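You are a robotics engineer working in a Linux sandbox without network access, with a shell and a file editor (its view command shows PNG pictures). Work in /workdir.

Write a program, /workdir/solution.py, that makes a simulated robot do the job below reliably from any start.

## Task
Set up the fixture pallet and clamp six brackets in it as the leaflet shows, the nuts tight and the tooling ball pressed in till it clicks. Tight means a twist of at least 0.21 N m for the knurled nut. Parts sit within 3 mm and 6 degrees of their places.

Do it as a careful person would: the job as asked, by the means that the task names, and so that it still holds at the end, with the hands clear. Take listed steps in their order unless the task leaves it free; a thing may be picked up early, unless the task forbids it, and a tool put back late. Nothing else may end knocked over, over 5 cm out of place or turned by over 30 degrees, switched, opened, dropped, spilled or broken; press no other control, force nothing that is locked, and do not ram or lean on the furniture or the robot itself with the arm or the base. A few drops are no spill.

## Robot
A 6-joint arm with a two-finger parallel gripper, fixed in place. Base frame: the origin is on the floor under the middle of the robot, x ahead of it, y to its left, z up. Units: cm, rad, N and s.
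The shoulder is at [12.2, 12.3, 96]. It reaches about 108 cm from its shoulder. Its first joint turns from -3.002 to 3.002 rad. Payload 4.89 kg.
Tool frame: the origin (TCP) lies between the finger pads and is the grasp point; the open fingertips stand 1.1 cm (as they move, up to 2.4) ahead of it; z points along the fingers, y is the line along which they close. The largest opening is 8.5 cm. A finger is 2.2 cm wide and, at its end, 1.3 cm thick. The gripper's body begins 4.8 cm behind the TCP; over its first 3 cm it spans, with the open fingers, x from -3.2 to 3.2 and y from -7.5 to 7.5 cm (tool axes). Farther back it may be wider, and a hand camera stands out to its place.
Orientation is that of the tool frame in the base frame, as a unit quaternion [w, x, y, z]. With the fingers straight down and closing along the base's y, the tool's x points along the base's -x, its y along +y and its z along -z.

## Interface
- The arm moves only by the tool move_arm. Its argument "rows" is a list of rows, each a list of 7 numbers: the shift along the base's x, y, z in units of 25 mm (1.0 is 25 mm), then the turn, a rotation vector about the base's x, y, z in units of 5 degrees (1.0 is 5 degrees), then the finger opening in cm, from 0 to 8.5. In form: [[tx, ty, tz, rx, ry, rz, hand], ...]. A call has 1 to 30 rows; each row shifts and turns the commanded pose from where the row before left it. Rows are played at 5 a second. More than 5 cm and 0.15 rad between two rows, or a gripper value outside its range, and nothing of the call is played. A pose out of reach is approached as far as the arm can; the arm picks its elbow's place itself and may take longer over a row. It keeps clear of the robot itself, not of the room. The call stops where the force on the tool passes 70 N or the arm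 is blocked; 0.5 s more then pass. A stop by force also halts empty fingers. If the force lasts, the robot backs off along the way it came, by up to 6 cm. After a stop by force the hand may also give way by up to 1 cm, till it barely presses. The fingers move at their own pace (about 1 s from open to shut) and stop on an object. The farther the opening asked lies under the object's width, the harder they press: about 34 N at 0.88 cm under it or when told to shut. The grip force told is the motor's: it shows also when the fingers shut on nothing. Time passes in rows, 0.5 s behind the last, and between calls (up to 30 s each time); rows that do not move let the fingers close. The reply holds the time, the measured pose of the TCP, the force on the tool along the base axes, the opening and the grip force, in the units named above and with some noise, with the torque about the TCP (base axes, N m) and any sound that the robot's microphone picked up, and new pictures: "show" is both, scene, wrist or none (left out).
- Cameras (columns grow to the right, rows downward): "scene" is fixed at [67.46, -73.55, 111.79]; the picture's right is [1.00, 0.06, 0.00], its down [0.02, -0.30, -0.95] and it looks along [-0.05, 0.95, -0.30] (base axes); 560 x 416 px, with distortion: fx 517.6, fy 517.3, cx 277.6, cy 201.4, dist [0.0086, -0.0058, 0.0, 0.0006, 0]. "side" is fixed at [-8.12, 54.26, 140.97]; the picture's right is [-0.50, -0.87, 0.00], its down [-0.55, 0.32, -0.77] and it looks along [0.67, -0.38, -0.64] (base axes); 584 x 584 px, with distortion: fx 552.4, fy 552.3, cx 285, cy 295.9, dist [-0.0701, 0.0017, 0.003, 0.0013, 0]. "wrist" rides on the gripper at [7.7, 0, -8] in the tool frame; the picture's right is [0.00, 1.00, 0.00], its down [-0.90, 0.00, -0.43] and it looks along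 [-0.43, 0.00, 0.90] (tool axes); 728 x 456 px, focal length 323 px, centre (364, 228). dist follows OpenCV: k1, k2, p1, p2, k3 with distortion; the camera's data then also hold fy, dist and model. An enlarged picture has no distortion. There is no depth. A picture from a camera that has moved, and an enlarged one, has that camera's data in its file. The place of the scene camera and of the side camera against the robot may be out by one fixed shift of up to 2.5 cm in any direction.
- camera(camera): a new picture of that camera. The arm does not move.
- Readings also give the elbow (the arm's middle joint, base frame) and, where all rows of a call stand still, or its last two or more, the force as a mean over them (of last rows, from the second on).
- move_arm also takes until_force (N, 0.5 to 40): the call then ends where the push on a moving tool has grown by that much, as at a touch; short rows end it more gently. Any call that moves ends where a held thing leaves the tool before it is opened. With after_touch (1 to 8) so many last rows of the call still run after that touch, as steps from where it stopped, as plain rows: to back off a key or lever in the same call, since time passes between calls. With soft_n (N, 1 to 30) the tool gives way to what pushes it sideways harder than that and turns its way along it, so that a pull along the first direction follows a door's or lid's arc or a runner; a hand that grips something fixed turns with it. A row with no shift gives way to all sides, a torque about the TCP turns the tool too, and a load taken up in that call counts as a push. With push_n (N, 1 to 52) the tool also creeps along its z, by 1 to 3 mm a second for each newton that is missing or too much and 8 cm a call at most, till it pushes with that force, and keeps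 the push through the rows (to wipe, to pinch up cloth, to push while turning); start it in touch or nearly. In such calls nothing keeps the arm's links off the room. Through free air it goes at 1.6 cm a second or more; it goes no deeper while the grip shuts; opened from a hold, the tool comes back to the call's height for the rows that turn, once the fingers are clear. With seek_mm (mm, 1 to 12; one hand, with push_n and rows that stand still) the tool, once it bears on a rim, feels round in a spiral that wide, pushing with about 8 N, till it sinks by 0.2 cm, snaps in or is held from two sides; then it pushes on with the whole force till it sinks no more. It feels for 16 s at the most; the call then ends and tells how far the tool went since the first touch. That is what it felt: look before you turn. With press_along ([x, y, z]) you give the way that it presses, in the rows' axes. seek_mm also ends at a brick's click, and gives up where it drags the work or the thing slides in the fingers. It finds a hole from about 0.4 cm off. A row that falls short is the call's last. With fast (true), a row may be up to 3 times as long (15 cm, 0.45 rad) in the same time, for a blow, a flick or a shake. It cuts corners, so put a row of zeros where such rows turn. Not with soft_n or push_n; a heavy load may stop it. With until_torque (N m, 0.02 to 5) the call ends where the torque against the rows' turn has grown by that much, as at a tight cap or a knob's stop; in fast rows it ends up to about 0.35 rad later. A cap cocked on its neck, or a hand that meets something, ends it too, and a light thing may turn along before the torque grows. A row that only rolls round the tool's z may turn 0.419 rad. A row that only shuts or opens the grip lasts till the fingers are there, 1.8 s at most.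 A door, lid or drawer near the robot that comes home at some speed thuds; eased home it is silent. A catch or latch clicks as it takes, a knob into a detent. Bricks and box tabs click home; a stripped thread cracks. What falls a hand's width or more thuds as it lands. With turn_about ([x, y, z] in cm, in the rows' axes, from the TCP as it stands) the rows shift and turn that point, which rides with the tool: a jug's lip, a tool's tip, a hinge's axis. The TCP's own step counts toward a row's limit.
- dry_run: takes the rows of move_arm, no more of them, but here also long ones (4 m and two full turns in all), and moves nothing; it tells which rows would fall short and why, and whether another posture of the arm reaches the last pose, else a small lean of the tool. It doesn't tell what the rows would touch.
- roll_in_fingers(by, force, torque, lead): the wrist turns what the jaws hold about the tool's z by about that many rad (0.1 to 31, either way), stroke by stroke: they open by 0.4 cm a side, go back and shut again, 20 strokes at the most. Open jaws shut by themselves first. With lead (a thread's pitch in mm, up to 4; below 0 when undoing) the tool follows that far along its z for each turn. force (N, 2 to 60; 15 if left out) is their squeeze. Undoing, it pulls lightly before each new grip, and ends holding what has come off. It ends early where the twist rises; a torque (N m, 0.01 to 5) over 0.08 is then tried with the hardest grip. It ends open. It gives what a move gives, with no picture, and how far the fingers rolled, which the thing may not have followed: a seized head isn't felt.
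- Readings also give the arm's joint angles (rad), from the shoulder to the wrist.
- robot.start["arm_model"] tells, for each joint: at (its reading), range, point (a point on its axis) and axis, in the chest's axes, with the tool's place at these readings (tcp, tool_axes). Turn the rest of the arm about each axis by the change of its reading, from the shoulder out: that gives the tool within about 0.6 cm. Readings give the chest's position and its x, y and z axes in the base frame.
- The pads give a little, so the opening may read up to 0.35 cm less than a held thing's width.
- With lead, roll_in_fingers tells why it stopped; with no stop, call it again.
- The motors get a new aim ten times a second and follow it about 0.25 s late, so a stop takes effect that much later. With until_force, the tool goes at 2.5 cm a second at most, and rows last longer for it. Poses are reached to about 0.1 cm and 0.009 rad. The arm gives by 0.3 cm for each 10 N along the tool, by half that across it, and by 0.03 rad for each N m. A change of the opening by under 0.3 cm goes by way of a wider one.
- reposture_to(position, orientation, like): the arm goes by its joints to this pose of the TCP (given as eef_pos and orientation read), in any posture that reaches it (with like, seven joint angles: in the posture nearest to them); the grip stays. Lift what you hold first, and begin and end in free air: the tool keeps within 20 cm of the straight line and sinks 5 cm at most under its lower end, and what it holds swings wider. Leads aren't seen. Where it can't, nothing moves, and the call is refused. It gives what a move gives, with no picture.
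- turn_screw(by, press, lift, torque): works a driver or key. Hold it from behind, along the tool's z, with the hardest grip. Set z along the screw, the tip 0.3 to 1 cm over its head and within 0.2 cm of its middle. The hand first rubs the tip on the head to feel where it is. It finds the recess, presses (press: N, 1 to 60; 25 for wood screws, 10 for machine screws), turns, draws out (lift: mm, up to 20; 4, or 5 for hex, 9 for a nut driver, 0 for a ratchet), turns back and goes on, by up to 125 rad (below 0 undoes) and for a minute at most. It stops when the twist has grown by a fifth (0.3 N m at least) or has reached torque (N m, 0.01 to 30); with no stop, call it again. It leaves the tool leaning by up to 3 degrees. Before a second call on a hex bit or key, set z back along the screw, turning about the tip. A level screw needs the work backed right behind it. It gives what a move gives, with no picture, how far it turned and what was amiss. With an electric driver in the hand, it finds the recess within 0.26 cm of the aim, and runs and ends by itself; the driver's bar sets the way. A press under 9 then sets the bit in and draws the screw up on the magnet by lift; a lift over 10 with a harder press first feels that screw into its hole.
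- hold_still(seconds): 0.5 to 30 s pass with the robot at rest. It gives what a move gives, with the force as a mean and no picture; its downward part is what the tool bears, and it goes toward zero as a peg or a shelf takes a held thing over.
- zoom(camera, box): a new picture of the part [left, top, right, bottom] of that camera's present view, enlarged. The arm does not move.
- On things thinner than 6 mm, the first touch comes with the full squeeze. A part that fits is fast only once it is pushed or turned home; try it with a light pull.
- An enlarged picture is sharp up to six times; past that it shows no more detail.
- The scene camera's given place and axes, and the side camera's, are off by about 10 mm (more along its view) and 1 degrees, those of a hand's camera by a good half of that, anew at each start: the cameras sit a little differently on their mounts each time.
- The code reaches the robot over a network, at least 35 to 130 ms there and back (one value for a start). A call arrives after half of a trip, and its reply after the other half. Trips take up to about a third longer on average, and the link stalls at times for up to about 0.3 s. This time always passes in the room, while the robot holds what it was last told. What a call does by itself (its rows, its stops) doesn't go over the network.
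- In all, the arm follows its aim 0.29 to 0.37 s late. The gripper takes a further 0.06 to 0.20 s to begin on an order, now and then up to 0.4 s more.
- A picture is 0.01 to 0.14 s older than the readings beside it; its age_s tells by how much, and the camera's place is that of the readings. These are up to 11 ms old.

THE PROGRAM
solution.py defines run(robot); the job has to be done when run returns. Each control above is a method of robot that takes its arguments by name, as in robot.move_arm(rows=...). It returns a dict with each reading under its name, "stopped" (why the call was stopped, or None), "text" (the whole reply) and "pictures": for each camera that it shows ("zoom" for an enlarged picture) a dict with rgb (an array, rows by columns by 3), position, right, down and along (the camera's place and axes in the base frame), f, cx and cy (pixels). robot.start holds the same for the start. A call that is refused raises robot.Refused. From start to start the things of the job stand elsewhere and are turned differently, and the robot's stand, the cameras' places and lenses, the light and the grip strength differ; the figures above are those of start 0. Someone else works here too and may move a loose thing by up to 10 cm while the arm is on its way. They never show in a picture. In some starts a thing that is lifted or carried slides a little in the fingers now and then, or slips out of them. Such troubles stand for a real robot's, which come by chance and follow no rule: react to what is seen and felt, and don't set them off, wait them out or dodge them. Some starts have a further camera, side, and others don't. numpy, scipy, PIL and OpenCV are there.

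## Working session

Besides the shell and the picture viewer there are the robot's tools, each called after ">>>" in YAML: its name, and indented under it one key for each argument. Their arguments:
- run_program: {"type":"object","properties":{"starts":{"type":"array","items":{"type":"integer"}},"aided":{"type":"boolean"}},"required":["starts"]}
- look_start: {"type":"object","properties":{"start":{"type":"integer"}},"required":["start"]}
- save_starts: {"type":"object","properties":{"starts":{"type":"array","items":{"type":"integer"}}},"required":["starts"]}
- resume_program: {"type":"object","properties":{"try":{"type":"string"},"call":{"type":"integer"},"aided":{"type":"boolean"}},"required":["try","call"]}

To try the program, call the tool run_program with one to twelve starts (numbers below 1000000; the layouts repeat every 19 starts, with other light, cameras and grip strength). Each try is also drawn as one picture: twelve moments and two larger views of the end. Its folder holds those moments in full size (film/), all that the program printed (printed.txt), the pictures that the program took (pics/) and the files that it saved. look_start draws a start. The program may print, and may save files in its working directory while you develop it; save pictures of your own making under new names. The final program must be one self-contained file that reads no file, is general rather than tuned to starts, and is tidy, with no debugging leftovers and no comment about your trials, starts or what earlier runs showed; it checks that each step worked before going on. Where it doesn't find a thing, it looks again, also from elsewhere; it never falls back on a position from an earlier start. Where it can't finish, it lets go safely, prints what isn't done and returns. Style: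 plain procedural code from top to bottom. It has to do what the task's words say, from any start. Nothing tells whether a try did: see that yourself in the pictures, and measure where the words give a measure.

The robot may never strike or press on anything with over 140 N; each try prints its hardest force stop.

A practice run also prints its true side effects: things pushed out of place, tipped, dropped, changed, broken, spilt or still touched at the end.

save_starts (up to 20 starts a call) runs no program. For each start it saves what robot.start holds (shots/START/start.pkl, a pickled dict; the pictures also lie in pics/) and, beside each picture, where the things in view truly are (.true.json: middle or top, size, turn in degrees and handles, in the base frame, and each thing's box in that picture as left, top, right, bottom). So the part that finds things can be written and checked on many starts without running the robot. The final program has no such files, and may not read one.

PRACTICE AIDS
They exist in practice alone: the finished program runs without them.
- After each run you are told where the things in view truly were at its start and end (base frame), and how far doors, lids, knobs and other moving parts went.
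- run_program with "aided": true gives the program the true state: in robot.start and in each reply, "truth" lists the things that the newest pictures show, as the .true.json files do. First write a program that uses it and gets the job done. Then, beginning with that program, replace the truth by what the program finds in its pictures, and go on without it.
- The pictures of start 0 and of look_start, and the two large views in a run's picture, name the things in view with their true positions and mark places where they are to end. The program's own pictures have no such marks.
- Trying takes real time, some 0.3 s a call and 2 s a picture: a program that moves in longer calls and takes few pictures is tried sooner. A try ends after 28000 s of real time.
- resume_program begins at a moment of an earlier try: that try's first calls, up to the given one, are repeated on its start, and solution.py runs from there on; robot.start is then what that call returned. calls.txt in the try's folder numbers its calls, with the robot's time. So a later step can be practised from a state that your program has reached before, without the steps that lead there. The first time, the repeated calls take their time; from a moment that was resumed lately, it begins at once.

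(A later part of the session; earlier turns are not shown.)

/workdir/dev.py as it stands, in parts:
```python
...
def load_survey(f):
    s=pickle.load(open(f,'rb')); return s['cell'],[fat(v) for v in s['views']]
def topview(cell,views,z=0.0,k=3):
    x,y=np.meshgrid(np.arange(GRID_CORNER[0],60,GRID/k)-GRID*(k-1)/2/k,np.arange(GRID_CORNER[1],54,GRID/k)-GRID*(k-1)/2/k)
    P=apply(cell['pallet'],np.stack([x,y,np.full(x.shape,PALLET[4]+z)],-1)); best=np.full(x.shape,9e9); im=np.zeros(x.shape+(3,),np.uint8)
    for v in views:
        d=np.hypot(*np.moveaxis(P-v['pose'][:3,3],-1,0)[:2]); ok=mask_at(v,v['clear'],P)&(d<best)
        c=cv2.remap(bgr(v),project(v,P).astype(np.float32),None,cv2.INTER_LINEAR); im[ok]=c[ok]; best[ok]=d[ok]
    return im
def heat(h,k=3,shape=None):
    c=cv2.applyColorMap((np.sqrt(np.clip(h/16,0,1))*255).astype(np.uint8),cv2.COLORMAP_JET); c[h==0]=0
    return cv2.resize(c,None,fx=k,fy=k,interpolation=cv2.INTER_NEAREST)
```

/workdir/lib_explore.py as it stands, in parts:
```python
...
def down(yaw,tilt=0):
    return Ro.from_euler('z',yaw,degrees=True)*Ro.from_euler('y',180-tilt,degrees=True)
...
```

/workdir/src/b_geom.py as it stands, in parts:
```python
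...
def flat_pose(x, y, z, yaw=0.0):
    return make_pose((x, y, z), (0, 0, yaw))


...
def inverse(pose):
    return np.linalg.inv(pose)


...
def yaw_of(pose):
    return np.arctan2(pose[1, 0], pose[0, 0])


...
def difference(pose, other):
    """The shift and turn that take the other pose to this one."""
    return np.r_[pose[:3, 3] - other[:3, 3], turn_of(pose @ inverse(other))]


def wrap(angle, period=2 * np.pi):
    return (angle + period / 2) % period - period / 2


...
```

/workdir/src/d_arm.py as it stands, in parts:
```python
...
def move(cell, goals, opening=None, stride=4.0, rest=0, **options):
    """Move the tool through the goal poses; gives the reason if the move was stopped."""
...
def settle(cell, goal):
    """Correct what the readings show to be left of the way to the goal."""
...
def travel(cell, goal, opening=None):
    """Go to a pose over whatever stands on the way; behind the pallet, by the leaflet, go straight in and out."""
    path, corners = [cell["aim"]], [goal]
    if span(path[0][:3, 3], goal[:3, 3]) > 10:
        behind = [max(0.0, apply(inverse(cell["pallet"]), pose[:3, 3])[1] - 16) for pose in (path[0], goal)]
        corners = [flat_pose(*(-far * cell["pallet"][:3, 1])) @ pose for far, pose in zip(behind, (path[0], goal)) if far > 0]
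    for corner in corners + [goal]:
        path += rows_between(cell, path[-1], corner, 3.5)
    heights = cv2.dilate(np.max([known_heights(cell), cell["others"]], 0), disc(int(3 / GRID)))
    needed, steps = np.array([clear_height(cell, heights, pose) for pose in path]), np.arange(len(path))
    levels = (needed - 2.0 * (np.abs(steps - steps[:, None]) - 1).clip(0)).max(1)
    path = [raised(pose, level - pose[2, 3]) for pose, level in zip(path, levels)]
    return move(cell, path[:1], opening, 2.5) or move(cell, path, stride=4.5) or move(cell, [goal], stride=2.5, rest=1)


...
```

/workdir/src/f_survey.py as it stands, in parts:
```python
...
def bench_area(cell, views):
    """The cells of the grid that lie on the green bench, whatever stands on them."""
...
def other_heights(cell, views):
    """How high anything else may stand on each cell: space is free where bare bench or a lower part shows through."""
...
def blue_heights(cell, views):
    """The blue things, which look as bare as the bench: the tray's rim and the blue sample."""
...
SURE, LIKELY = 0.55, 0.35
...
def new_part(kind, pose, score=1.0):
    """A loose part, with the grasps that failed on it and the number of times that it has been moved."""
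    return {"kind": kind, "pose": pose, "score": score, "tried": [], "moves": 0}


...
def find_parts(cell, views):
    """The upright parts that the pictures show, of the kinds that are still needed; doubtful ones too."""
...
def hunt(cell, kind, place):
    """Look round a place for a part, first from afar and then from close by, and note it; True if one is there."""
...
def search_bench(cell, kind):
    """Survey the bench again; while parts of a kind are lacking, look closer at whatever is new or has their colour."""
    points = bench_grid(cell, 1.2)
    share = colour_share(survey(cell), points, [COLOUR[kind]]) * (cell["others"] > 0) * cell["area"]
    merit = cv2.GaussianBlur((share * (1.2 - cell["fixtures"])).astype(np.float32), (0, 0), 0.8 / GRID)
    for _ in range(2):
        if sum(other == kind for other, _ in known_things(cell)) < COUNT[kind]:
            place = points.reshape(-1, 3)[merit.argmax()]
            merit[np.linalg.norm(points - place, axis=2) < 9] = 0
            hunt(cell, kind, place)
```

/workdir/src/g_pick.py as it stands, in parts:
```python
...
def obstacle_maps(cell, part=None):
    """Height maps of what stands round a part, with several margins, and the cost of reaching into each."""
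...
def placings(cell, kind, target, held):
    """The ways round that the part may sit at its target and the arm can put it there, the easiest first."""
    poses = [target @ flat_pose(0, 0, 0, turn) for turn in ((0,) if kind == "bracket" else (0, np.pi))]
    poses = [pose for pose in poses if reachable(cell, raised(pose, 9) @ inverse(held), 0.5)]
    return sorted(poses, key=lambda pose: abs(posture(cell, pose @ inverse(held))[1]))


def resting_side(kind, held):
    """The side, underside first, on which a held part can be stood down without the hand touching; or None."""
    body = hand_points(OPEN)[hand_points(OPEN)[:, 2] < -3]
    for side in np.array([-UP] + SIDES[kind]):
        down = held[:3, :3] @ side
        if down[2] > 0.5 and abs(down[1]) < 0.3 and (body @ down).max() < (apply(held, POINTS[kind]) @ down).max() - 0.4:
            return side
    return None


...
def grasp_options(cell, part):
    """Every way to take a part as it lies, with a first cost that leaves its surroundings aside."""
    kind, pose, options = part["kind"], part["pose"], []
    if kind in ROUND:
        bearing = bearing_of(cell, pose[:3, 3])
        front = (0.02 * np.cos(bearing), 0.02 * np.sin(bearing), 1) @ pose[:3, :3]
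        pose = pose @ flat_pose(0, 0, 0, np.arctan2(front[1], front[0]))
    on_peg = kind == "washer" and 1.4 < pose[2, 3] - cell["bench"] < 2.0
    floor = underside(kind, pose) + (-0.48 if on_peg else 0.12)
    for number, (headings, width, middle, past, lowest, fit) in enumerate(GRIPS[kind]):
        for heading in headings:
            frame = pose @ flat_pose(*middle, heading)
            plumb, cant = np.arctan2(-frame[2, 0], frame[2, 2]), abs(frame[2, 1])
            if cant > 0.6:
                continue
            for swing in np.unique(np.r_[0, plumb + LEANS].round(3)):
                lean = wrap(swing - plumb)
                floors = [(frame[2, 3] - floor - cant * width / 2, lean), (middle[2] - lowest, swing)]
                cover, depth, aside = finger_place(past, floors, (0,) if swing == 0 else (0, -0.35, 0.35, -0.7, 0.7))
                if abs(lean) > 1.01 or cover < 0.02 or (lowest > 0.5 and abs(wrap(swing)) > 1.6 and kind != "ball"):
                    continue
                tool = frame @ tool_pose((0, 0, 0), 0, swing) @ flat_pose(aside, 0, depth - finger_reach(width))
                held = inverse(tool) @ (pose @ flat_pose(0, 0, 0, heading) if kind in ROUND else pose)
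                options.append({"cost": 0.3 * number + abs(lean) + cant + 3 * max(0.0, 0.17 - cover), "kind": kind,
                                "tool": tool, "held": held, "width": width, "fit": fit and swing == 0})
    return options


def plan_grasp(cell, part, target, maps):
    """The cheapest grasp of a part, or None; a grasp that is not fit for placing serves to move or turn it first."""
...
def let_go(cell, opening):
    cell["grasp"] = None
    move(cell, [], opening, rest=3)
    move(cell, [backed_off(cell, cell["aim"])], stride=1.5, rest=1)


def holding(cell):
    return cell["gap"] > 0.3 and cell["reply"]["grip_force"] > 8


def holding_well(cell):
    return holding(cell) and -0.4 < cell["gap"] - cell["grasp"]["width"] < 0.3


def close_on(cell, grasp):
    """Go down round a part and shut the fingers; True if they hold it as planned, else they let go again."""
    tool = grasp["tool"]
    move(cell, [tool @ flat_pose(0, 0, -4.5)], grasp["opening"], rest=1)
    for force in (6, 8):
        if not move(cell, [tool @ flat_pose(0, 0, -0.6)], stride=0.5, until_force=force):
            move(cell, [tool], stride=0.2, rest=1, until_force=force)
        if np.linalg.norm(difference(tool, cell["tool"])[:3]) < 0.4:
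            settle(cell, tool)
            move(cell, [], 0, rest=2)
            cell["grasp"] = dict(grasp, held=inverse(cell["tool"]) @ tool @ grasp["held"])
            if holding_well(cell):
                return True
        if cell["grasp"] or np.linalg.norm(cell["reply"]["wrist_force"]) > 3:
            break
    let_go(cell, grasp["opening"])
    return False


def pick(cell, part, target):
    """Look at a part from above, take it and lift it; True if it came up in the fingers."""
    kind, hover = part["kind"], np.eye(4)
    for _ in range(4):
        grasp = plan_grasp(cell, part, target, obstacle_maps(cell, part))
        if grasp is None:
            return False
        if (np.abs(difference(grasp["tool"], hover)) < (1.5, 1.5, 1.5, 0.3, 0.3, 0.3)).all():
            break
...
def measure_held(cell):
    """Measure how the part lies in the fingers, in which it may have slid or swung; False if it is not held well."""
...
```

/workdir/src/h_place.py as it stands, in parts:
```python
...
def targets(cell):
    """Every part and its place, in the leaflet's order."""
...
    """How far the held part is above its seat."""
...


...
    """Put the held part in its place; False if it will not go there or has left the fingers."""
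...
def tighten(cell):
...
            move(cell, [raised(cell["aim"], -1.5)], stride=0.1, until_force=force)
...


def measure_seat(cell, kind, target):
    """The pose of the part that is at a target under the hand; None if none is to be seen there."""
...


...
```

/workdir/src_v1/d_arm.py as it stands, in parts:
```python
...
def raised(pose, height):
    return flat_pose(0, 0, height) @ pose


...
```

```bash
                      if reachable(cell, tool_pose(spot + 8 * UP, bearing_of(cell, spot)), 3)]).reshape(-1, 3)
    options = []
    for turn in np.arange(-6, 6) * np.pi / 6:
        turned = flat_pose(0, 0, 0, turn) @ rest
        spare = grid_values(cell, room, spots[:, None] + apply(turned, POINTS[kind])).min(1, initial=4.0)
        options += [(3 / clear + 0.015 * span(spot, cell["tool"][:3, 3]) + 0.05 * abs(turn), flat_pose(*spot) @ turned)
                    for spot, clear in zip(spots, spare) if clear > 0.5]
    best, plans = (40.0, grasp["tool"] @ inverse(grasp["tool"]) @ grasp["part"]["pose"]), 0
    for cost, place in sorted(options, key=lambda item: item[0]):
        tool = place @ inverse(grasp["held"])
        if cost > best[0] or plans > 50:
            break
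        if reachable(cell, tool) and reachable(cell, backed_off(cell, tool)):
            cost += clash(cell, maps, raised(tool, 0.3) if kind != "washer" else raised(tool, 0.6), (grasp["opening"],))
            if cost < best[0]:
                later, plans = plan_grasp(cell, new_part(kind, place), target, maps), plans + 1
                best = min(best, (cost + (later["cost"] if later else 50), place), key=lambda item: item[0])
    return best[1]


def set_down(cell, target):
    """Stand the held part down where it is easy to take again, and note it there."""
    grasp, place = cell["grasp"], choose_spot(cell, target)
    travel(cell, raised(place, 2.5) @ inverse(grasp["held"]))
    if not holding(cell):
        return
    measure_held(cell)
    if not move(cell, [raised(place, 1) @ inverse(grasp["held"])], stride=0.5, until_force=6):
        move(cell, [raised(place, -0.3) @ inverse(grasp["held"])], stride=0.15, until_force=4)
    let_go(cell, grasp["opening"])
    cell["loose"].append(dict(new_part(grasp["kind"], place), moves=grasp["part"]["moves"] + 1))


E
cat > src/h_place.py <<'E'
# ---------------------------------------------------------------- fitting a part

# Heights in the pallet's frame: of a seated part's underside, of the first thing that it meets on its way down,
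# and of what the fingertips would meet.
SEAT = {"nest": 0.0, "bracket": 0.8, "strap": 3.8, "washer": 5.0, "nut": 5.6, "ball": 0.3}
ENTRY = {"nest": STUD_TOP, "bracket": 1.2, "strap": STUD_TOP, "washer": STUD_TOP, "nut": STUD_TOP, "ball": BUSH[2]}
TIP_FLOOR = {"nest": 0.0, "bracket": 1.2, "strap": 3.0, "washer": 5.0, "nut": 5.0, "ball": BUSH[2]}
NUT_PITCH_MM, NUT_TWIST = 1.25, 0.33


def targets(cell):
    """Every part and its place, in the leaflet's order."""
    places = [("nest", x, 0, 0) for x in STUDS]
    places += [("bracket", x + side, 0, 0) for x in STUDS for side in (-2.4, 2.4)]
    places += [("strap", x, 0, 0) for x in STUDS]
    places += [(kind, x, 0, np.pi / 2) for kind in ("washer", "nut") for x in STUDS]
    places += [("ball", *BUSH[:2], np.pi / 2)]
    return [(kind, cell["pallet"] @ flat_pose(x, y, SEAT[kind], yaw)) for kind, x, y, yaw in places]


def height_left(cell, place):
    """How far the held part is above its seat."""
    return (cell["tool"] @ cell["grasp"]["held"])[2, 3] - place[2, 3]


def lower(cell, place, height, force):
    """Lower the held part towards a height above its seat, until it presses with the force."""
    goal = raised(place, height) @ inverse(cell["grasp"]["held"])
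    return move(cell, [raised(cell["aim"], goal[2, 3] - cell["aim"][2, 3])], stride=0.3, until_force=force)


def line_up(cell, pose):
    """Bring the held part to a pose, as exactly as the arm can."""
    goal = pose @ inverse(cell["grasp"]["held"])
    move(cell, [goal], stride=0.8, rest=1, until_force=10)
    settle(cell, goal)


def insert(cell, place):
    """Put the held part in its place; False if it will not go there or has left the fingers."""
    grasp = cell["grasp"]
    kind, entry = grasp["kind"], ENTRY[grasp["kind"]] - SEAT[grasp["kind"]]
    if travel(cell, raised(place, entry + 2.2) @ inverse(grasp["held"])):
        return False
    for attempt in range(5):
        if not measure_held(cell):
            return False
        aside = flat_pose(0.09 * np.cos(2.2 * attempt), 0.09 * np.sin(2.2 * attempt), 0) if attempt > 1 else np.eye(4)
        line_up(cell, raised(place @ aside, entry + 0.4))
        tips = (cell["tool"][2, 3] - finger_reach(grasp["width"])) - height_left(cell, place) - cell["pallet"][2, 3]
        stop_at = max(-0.3, TIP_FLOOR[kind] + 0.05 - tips)
        enough = {"nut": entry + 0.1, "ball": entry - 0.5}.get(kind, max(stop_at, 0) + 0.15)
        if kind == "nest" and (not lower(cell, place, entry - 1.0, 8) or height_left(cell, place) < entry - 0.5):
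            lower(cell, place, 1.1, 25)
            if not measure_held(cell) or height_left(cell, place) > 1.8:
                return False
            if abs(difference(cell["tool"] @ grasp["held"], place)[5]) > 0.012:
                line_up(cell, raised(place, 1.1))
        lower(cell, place, stop_at, 8)
        if height_left(cell, place) > enough and not measure_held(cell) or height_left(cell, place) > entry + 0.6:
            return False
        if enough < height_left(cell, place) < entry - 0.5:
            lower(cell, place, stop_at, 18)
        if height_left(cell, place) < enough + 0.35 * (kind == "nest"):
            return holding(cell)
        move(cell, [raised(cell["aim"], max(0.5, entry + 1.0 - height_left(cell, place)))], stride=0.8, rest=1)
    return False


def tighten(cell):
    """Run the held nut down in the fingers until it takes the twist; True if it did."""
    for _ in range(5):
        reply = note(cell, cell["robot"].roll_in_fingers(by=31, force=15, torque=NUT_TWIST, lead=NUT_PITCH_MM))
        cell["aim"] = cell["tool"]
        if reply["stopped"]:
            return "rose to the torque" in reply["stopped"]
    return False


def press_home(cell):
    """Press the held ball into the bush until it clicks; True if that was heard."""
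    for force in (15, 22, 30, 38):
        if "snap" not in cell["heard"]:
            move(cell, [raised(cell["aim"], -1.5)], stride=0.1, until_force=force)
    return "snap" in cell["heard"]


def measure_seat(cell, kind, target):
    """The pose of the part that is at a target under the hand; None if none is to be seen there."""
    model, fits = MODELS[kind], [(0.45, None)]
    view = close_view(cell, middle_of(kind, target), max(SIZE[kind]) / 2 + 0.8)
    add_screens(view, pieces_of([(other, pose) for other, pose in cell["placed"] if span(pose[:3, 3], target[:3, 3]) < 8]))
    play = 0.15 if kind == "bracket" else 0.05
    for height in (0, 0.4, 0.8):
        pose = raised(target, height)
        if kind not in ROUND and (height or kind == "strap"):
            pose = search([view], model, pose, 0.2, np.radians(np.arange(-90, 90, 2)), 0.08)[1]
        pose = refine([view], model, pose, (play, play, 0.2, 1e-4 if kind in ROUND else 0.02), (0.3, 0.2, 0.1, 0.06))
        fits.append((likeness([view], kind, pose, 0.05), pose))
        if fits[-1][0] > 0.8:
            break
    return best_of(fits)[1]


def seated(pose, target):
    return pose is not None and (np.abs(difference(pose, target)) < (0.2, 0.2, 0.2, 1, 1, 0.06)).all()


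def note_seat(cell, kind, target, pose):
    """Count the part that was seen at a target as placed if it sits well, else as loose; look round if none was."""
    if seated(pose, target):
        cell["placed"].append((kind, target))
    elif pose is not None:
        cell["loose"].append(new_part(kind, pose))
    else:
        hunt(cell, kind, target[:3, 3])


def fasten(cell, target):
    """Tighten the held nut or press the held ball home, and take hold of it again if it is not down by then."""
    grasp = cell["grasp"]
    kind, opening = grasp["kind"], grasp["width"] + 1.2
    held = inverse(grasp["tool"]) @ grasp["tool"] @ grasp["held"]
    for _ in range(3):
        fast = tighten(cell) if kind == "nut" else press_home(cell)
        let_go(cell, opening)
        pose = measure_seat(cell, kind, target)
        if pose is None or (fast and seated(pose, target)):
            break
        middle = (*target[:2, 3], middle_of(kind, pose)[2])
        tool = tool_pose(middle, yaw_of(cell["tool"]) + np.pi) @ flat_pose(0, 0, 0.45 - finger_reach(grasp["width"]))
        if not close_on(cell, dict(grasp, tool=tool, held=held, opening=opening)):
            break
    else:
        let_go(cell, opening)
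    if fast or not seated(pose, target):
        note_seat(cell, kind, target, pose)
    else:
        cell["loose"].append(new_part(kind, pose))


def check_placed(cell, near=None):
    """Look again at the uppermost parts that lie loose on the pallet, or at those of them near a point."""
    for kind, target in list(cell["placed"]):
        covered = any(span(pose[:3, 3], target[:3, 3]) < 3 and pose[2, 3] > target[2, 3] + 0.3 for _, pose in cell["placed"])
        if not (covered or kind in ("nut", "ball") or (near is not None and span(near, target[:3, 3]) > 14)):
            travel(cell, viewpoint(cell, middle_of(kind, target), 20, 0), OPEN)
            cell["placed"] = [item for item in cell["placed"] if item[1] is not target]
            note_seat(cell, kind, target, measure_seat(cell, kind, target))


def fit_part(cell, part, target):
    """Take a part and fit it at the target, or stand it where it can be taken better; if it falls, look for it."""
    kind = part["kind"]
    if pick(cell, part, target):
        grasp, cell["heard"] = cell["grasp"], ""
        places = placings(cell, kind, target, grasp["held"]) if grasp["fit"] else []
        if places and insert(cell, places[0]):
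            if kind in ("nut", "ball"):
                fasten(cell, target)
            else:
                let_go(cell, grasp["width"] + 1.2)
                note_seat(cell, kind, target, measure_seat(cell, kind, target))
        elif holding(cell):
            set_down(cell, target)
            if places:
                check_placed(cell, target[:3, 3])
                hunt(cell, kind, target[:3, 3])
    if cell["grasp"]:
        where, cell["grasp"] = cell["tool"][:3, 3], None
        check_placed(cell, where)
        hunt(cell, kind, where)


# ---------------------------------------------------------------- the job

def assemble(cell):
    """Fill the first empty place, again and again, until all are filled or nothing comes of it any more."""
    places, most, setbacks, stage = targets(cell), 0, 0, "nest"
    survey(cell)
    while setbacks < 16:
        empty = [(kind, target) for kind, target in places if all(target is not pose for _, pose in cell["placed"])]
        if not empty:
            return
        kind, target = empty[0]
        if kind != stage:
            stage = kind
            check_placed(cell)
            continue
        part = easiest_part(cell, kind, target)
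        if part:
            fit_part(cell, part, target)
        else:
            search_bench(cell, kind)
        setbacks = 0 if len(cell["placed"]) > most else setbacks + (1 if part else 3)
        most = max(most, len(cell["placed"]))


def run(robot):
    cell = open_cell(robot)
    try:
        for _ in range(3):
            pallet = find_pallet(cell)
            if pallet is not None and calibrate(cell, pallet):
                assemble(cell)
                move(cell, [raised(cell["aim"], 10)], rest=1)
                break
    except robot.Refused as refusal:
        print("The robot refused a call:", refusal)
        cell["aim"] = cell["tool"]
        if cell["grasp"]:
            move(cell, [raised(cell["aim"], -15)], stride=0.5, until_force=5)
            let_go(cell, cell["grasp"]["opening"])
    left = [f"{count} x {kind}" for kind, count in still_needed(cell).items() if count]
    print("Not done: " + ", ".join(left) + " not fitted." if left else "All parts are fitted, tight and checked.")
E
./build.sh
```

```text
built
```

```bash
cd /workdir; cat > ed.py <<'E'
def sub(f,a,b):
    f='/workdir/src/'+f if '/' not in f else f
    s=open(f).read(); assert s.count(a)==1,(f,a,s.count(a)); open(f,'w').write(s.replace(a,b))
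def between(f,a,b,new):
    f='/workdir/src/'+f if '/' not in f else f
    s=open(f).read(); i=s.index(a); j=s.index(b,i) if b else len(s); open(f,'w').write(s[:i]+new+s[j:])
E
python3 - <<'E'
from ed import *
sub('d_arm.py','path, corners = [cell["aim"]], [goal]','path, corners = [cell["aim"]], []')
f='g_pick.py'
sub(f,'''(lowest > 0.5 and abs(wrap(swing)) > 1.6 and kind != "ball")''','''(lowest > 0.5 and abs(wrap(swing)) > 1.6)''')
sub(f,'''@ down).max() - 0.4:''','''@ down).max() - 0.1:''')
sub(f,'''(40.0, grasp["tool"] @ inverse(grasp["tool"]) @ grasp["part"]["pose"]), 0''','''(40.0, grasp["tool"] @ grasp["held"]), 0''')
sub(f,'''raised(tool, 0.3) if kind != "washer" else raised(tool, 0.6), (grasp["opening"],))''','''raised(tool, 0.6), (grasp["opening"],))''')
between(f,'    for force in (6, 8):','def pick','''    for _ in range(2):
        if not move(cell, [tool @ flat_pose(0, 0, -0.6)], stride=0.5, until_force=6):
            move(cell, [tool], stride=0.2, rest=1, until_force=6)
        if np.linalg.norm(difference(tool, cell["tool"])[:3]) < 0.4:
            settle(cell, tool)
            move(cell, [], 0, rest=2)
            cell["grasp"] = dict(grasp, held=inverse(cell["tool"]) @ tool @ grasp["held"])
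            if holding_well(cell):
                return True
            break
    let_go(cell, grasp["opening"])
    return False


''')
f='h_place.py'
sub(f,'''            if not measure_held(cell) or height_left(cell, place) > 1.8:''','''            if not measure_held(cell):''')
sub(f,'''        if height_left(cell, place) > enough and not measure_held(cell) or height_left''','''        if (height_left(cell, place) > enough and not measure_held(cell)) or height_left''')
between(f,'def fasten','def check_placed','''def fasten(cell, place, target):
    """Tighten the held nut or press the held ball home; take hold of it again if it is not both fast and down."""
    grasp = cell["grasp"]
    kind = grasp["kind"]
    for tries_left in (2, 1, 0):
        fast = tighten(cell) if kind == "nut" else press_home(cell)
        felt = raised(target, height_left(cell, place))
        let_go(cell, grasp["width"] + 1.2)
        seen = measure_seat(cell, kind, target)
        if fast and seated(felt if seen is None else seen, target):
            cell["placed"].append((kind, target))
            return
        if seen is None or not tries_left:
            break
        if not close_on(cell, dict(grasp, tool=raised(place, seen[2, 3] - place[2, 3]) @ inverse(grasp["held"]))):
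            break
    hunt(cell, kind, target[:3, 3])


''')
between(f,'def note_seat','def fasten','''def note_seat(cell, kind, target):
    """Count the part at a target under the hand as placed if it sits well, else as loose; look round if it is gone."""
    pose = measure_seat(cell, kind, target)
    if pose is None:
        hunt(cell, kind, target[:3, 3])
    elif seated(pose, target):
        cell["placed"].append((kind, target))
    else:
        cell["loose"].append(new_part(kind, pose))


''')
sub(f,'''    return pose is not None and (np.abs''','''    return (np.abs''')
sub(f,'''            note_seat(cell, kind, target, measure_seat(cell, kind, target))


def fit_part''','''            note_seat(cell, kind, target)


def fit_part''')
between(f,'    kind = part["kind"]\n    if pick','# ------','''    kind, mishap = part["kind"], None
    if pick(cell, part, target):
        grasp, cell["heard"] = cell["grasp"], ""
        places = placings(cell, kind, target, grasp["held"]) if grasp["fit"] else []
        if not (places and insert(cell, places[0])):
            mishap = target[:3, 3] if places else None
            if holding(cell):
                set_down(cell, target)
        elif kind in ("nut", "ball"):
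            fasten(cell, places[0], target)
        else:
            let_go(cell, grasp["width"] + 1.2)
            note_seat(cell, kind, target)
    if cell["grasp"]:
        mishap, cell["grasp"] = cell["tool"][:3, 3], None
    if mishap is not None:
        check_placed(cell, mishap)
        hunt(cell, kind, mishap)


''')
E
cat >> dev.py <<'E'
def new_cell(f):
    cell,views=load_survey(f)
    if 'chest' in cell:
        cell['arm']=dict(cell['arm'],shoulder=cell['arm']['axis']+cell['chest']); cell.update(loose=[],refuted=[],grasp=None,surveys=0)
    cell['area']=bench_area(cell,views); cell['loose']=find_parts(cell,views)
    cell["others"], cell["blue"] = other_heights(cell, views), blue_heights(cell, views)
    return cell,views
def inP(cell,pose): q=inverse(cell['pallet'])@pose; return np.r_[q[:3,3],np.degrees(yaw_of(q))].round(1)
E
cat > t17.py <<'E'
from dev import *
import time,sys
rows=[]
for s in map(int,sys.argv[1:]):
    t0=time.time(); cell,views=new_cell(f'runs/017_start{s}/survey1.pkl'); print('##',s,'%.0fs'%(time.time()-t0),{k:[round(p['score'],2) for p in cell['loose'] if p['kind']==k] for k in ('washer','ball','nut')})
    pickle.dump(cell,open(f'/tmp/cell{s}.pkl','wb'))
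    T={k:t for k,t in targets(cell)}
    t=topview(cell,views); x=heat(np.maximum(cell['others'],cell['blue'])); t=t[:x.shape[0],:x.shape[1]]
    rows.append(np.where(x.any(-1,keepdims=True),(0.35*t+0.65*x).astype(np.uint8),t)[::-1][20:-20,20:-90])
    for p in cell['loose']:
        if p['score']<SURE: continue
        t0=time.time(); g=plan_grasp(cell,p,T[p['kind']],obstacle_maps(cell,p)); dt=time.time()-t0
        if g is None or g['cost']>0.6: print('  ',p['kind'],inP(cell,p['pose']),g and 'cost %.2f fit %d w %.1f open %.1f lean %.0f'%(g['cost'],g['fit'],g['width'],g['opening'],np.degrees(np.arcsin(-g['tool'][2,0]))),'%.2fs'%dt)
cv2.imwrite('/tmp/m.png',np.vstack([np.hstack(rows[:2]),np.hstack(rows[2:4])]))
E
python3 t17.py 21 22 26 30
```

```text
## 21 10s {'washer': [np.float64(0.45), np.float64(0.41), np.float64(0.66), np.float64(0.66), np.float64(0.83)], 'ball': [np.float64(0.58)], 'nut': [np.float64(0.85), np.float64(0.86), np.float64(0.86)]}
   nest [  33.7   24.4   -2.2 -166.9] cost 2.36 fit 0 w 1.7 open 3.2 lean 20 0.16s
   nut [ 7.4 27.9 -2.2 45.2] cost 2.36 fit 0 w 3.0 open 4.5 lean 20 0.32s
   strap [ 39.    1.5  -2.2 104.5] cost 1.56 fit 1 w 2.8 open 4.3 lean 0 0.10s
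   strap [ 10.2  -9.3  -2.2 172.5] cost 1.10 fit 1 w 2.8 open 3.5 lean 0 0.04s
   bracket [-41.6  11.1  -2.2  52.1] cost 2.80 fit 0 w 0.8 open 2.3 lean 10 0.18s
## 22 17s {'washer': [np.float64(0.38), np.float64(0.62), np.float64(0.8), np.float64(0.59)], 'ball': [np.float64(0.41), np.float64(0.45), np.float64(0.51), np.float64(0.43)], 'nut': [np.float64(0.7), np.float64(0.83), np.float64(0.87)]}
   nest [ 31.5  37.7  -2.2 130.7] cost 2.79 fit 0 w 1.7 open 3.2 lean 45 0.20s
## 26 19s {'washer': [np.float64(0.47), np.float64(0.64), np.float64(0.52), np.float64(0.68), np.float64(0.5), np.float64(0.36)], 'ball': [np.float64(0.46), np.float64(0.39), np.float64(0.45), np.float64(0.39)], 'nut': [np.float64(0.85), np.float64(0.8), np.float64(0.86)]}
   bracket [-42.7   9.8  -2.2 142.3] cost 2.38 fit 0 w 5.8 open 7.3 lean 20 0.09s
   bracket [-28.4  21.   -2.2 168.1] cost 2.79 fit 0 w 0.8 open 2.3 lean 10 0.19s
   bracket [-21.4  22.5  -2.2  75.2] cost 3.12 fit 0 w 5.8 open 7.3 lean 20 0.22s
## 30 10s {'washer': [np.float64(0.42), np.float64(0.68), np.float64(0.73), np.float64(0.74)], 'ball': [np.float64(0.7)], 'nut': [np.float64(0.95), np.float64(0.93), np.float64(0.98)]}
   strap [29.1 -1.5 -2.1 79.5] cost 1.32 fit 1 w 2.8 open 3.5 lean 0 0.04s
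   strap [  16.3   -8.7   -2.2 -173.6] cost 2.34 fit 0 w 7.6 open 8.5 lean 0 0.08s
   bracket [-42.5  21.5  -2.2 116.9] cost 3.17 fit 0 w 0.8 open 2.3 lean 20 0.19s
   bracket [-44.1   9.5  -2.2  89.1] cost 2.66 fit 0 w 5.8 open 7.3 lean 20 0.10s
```

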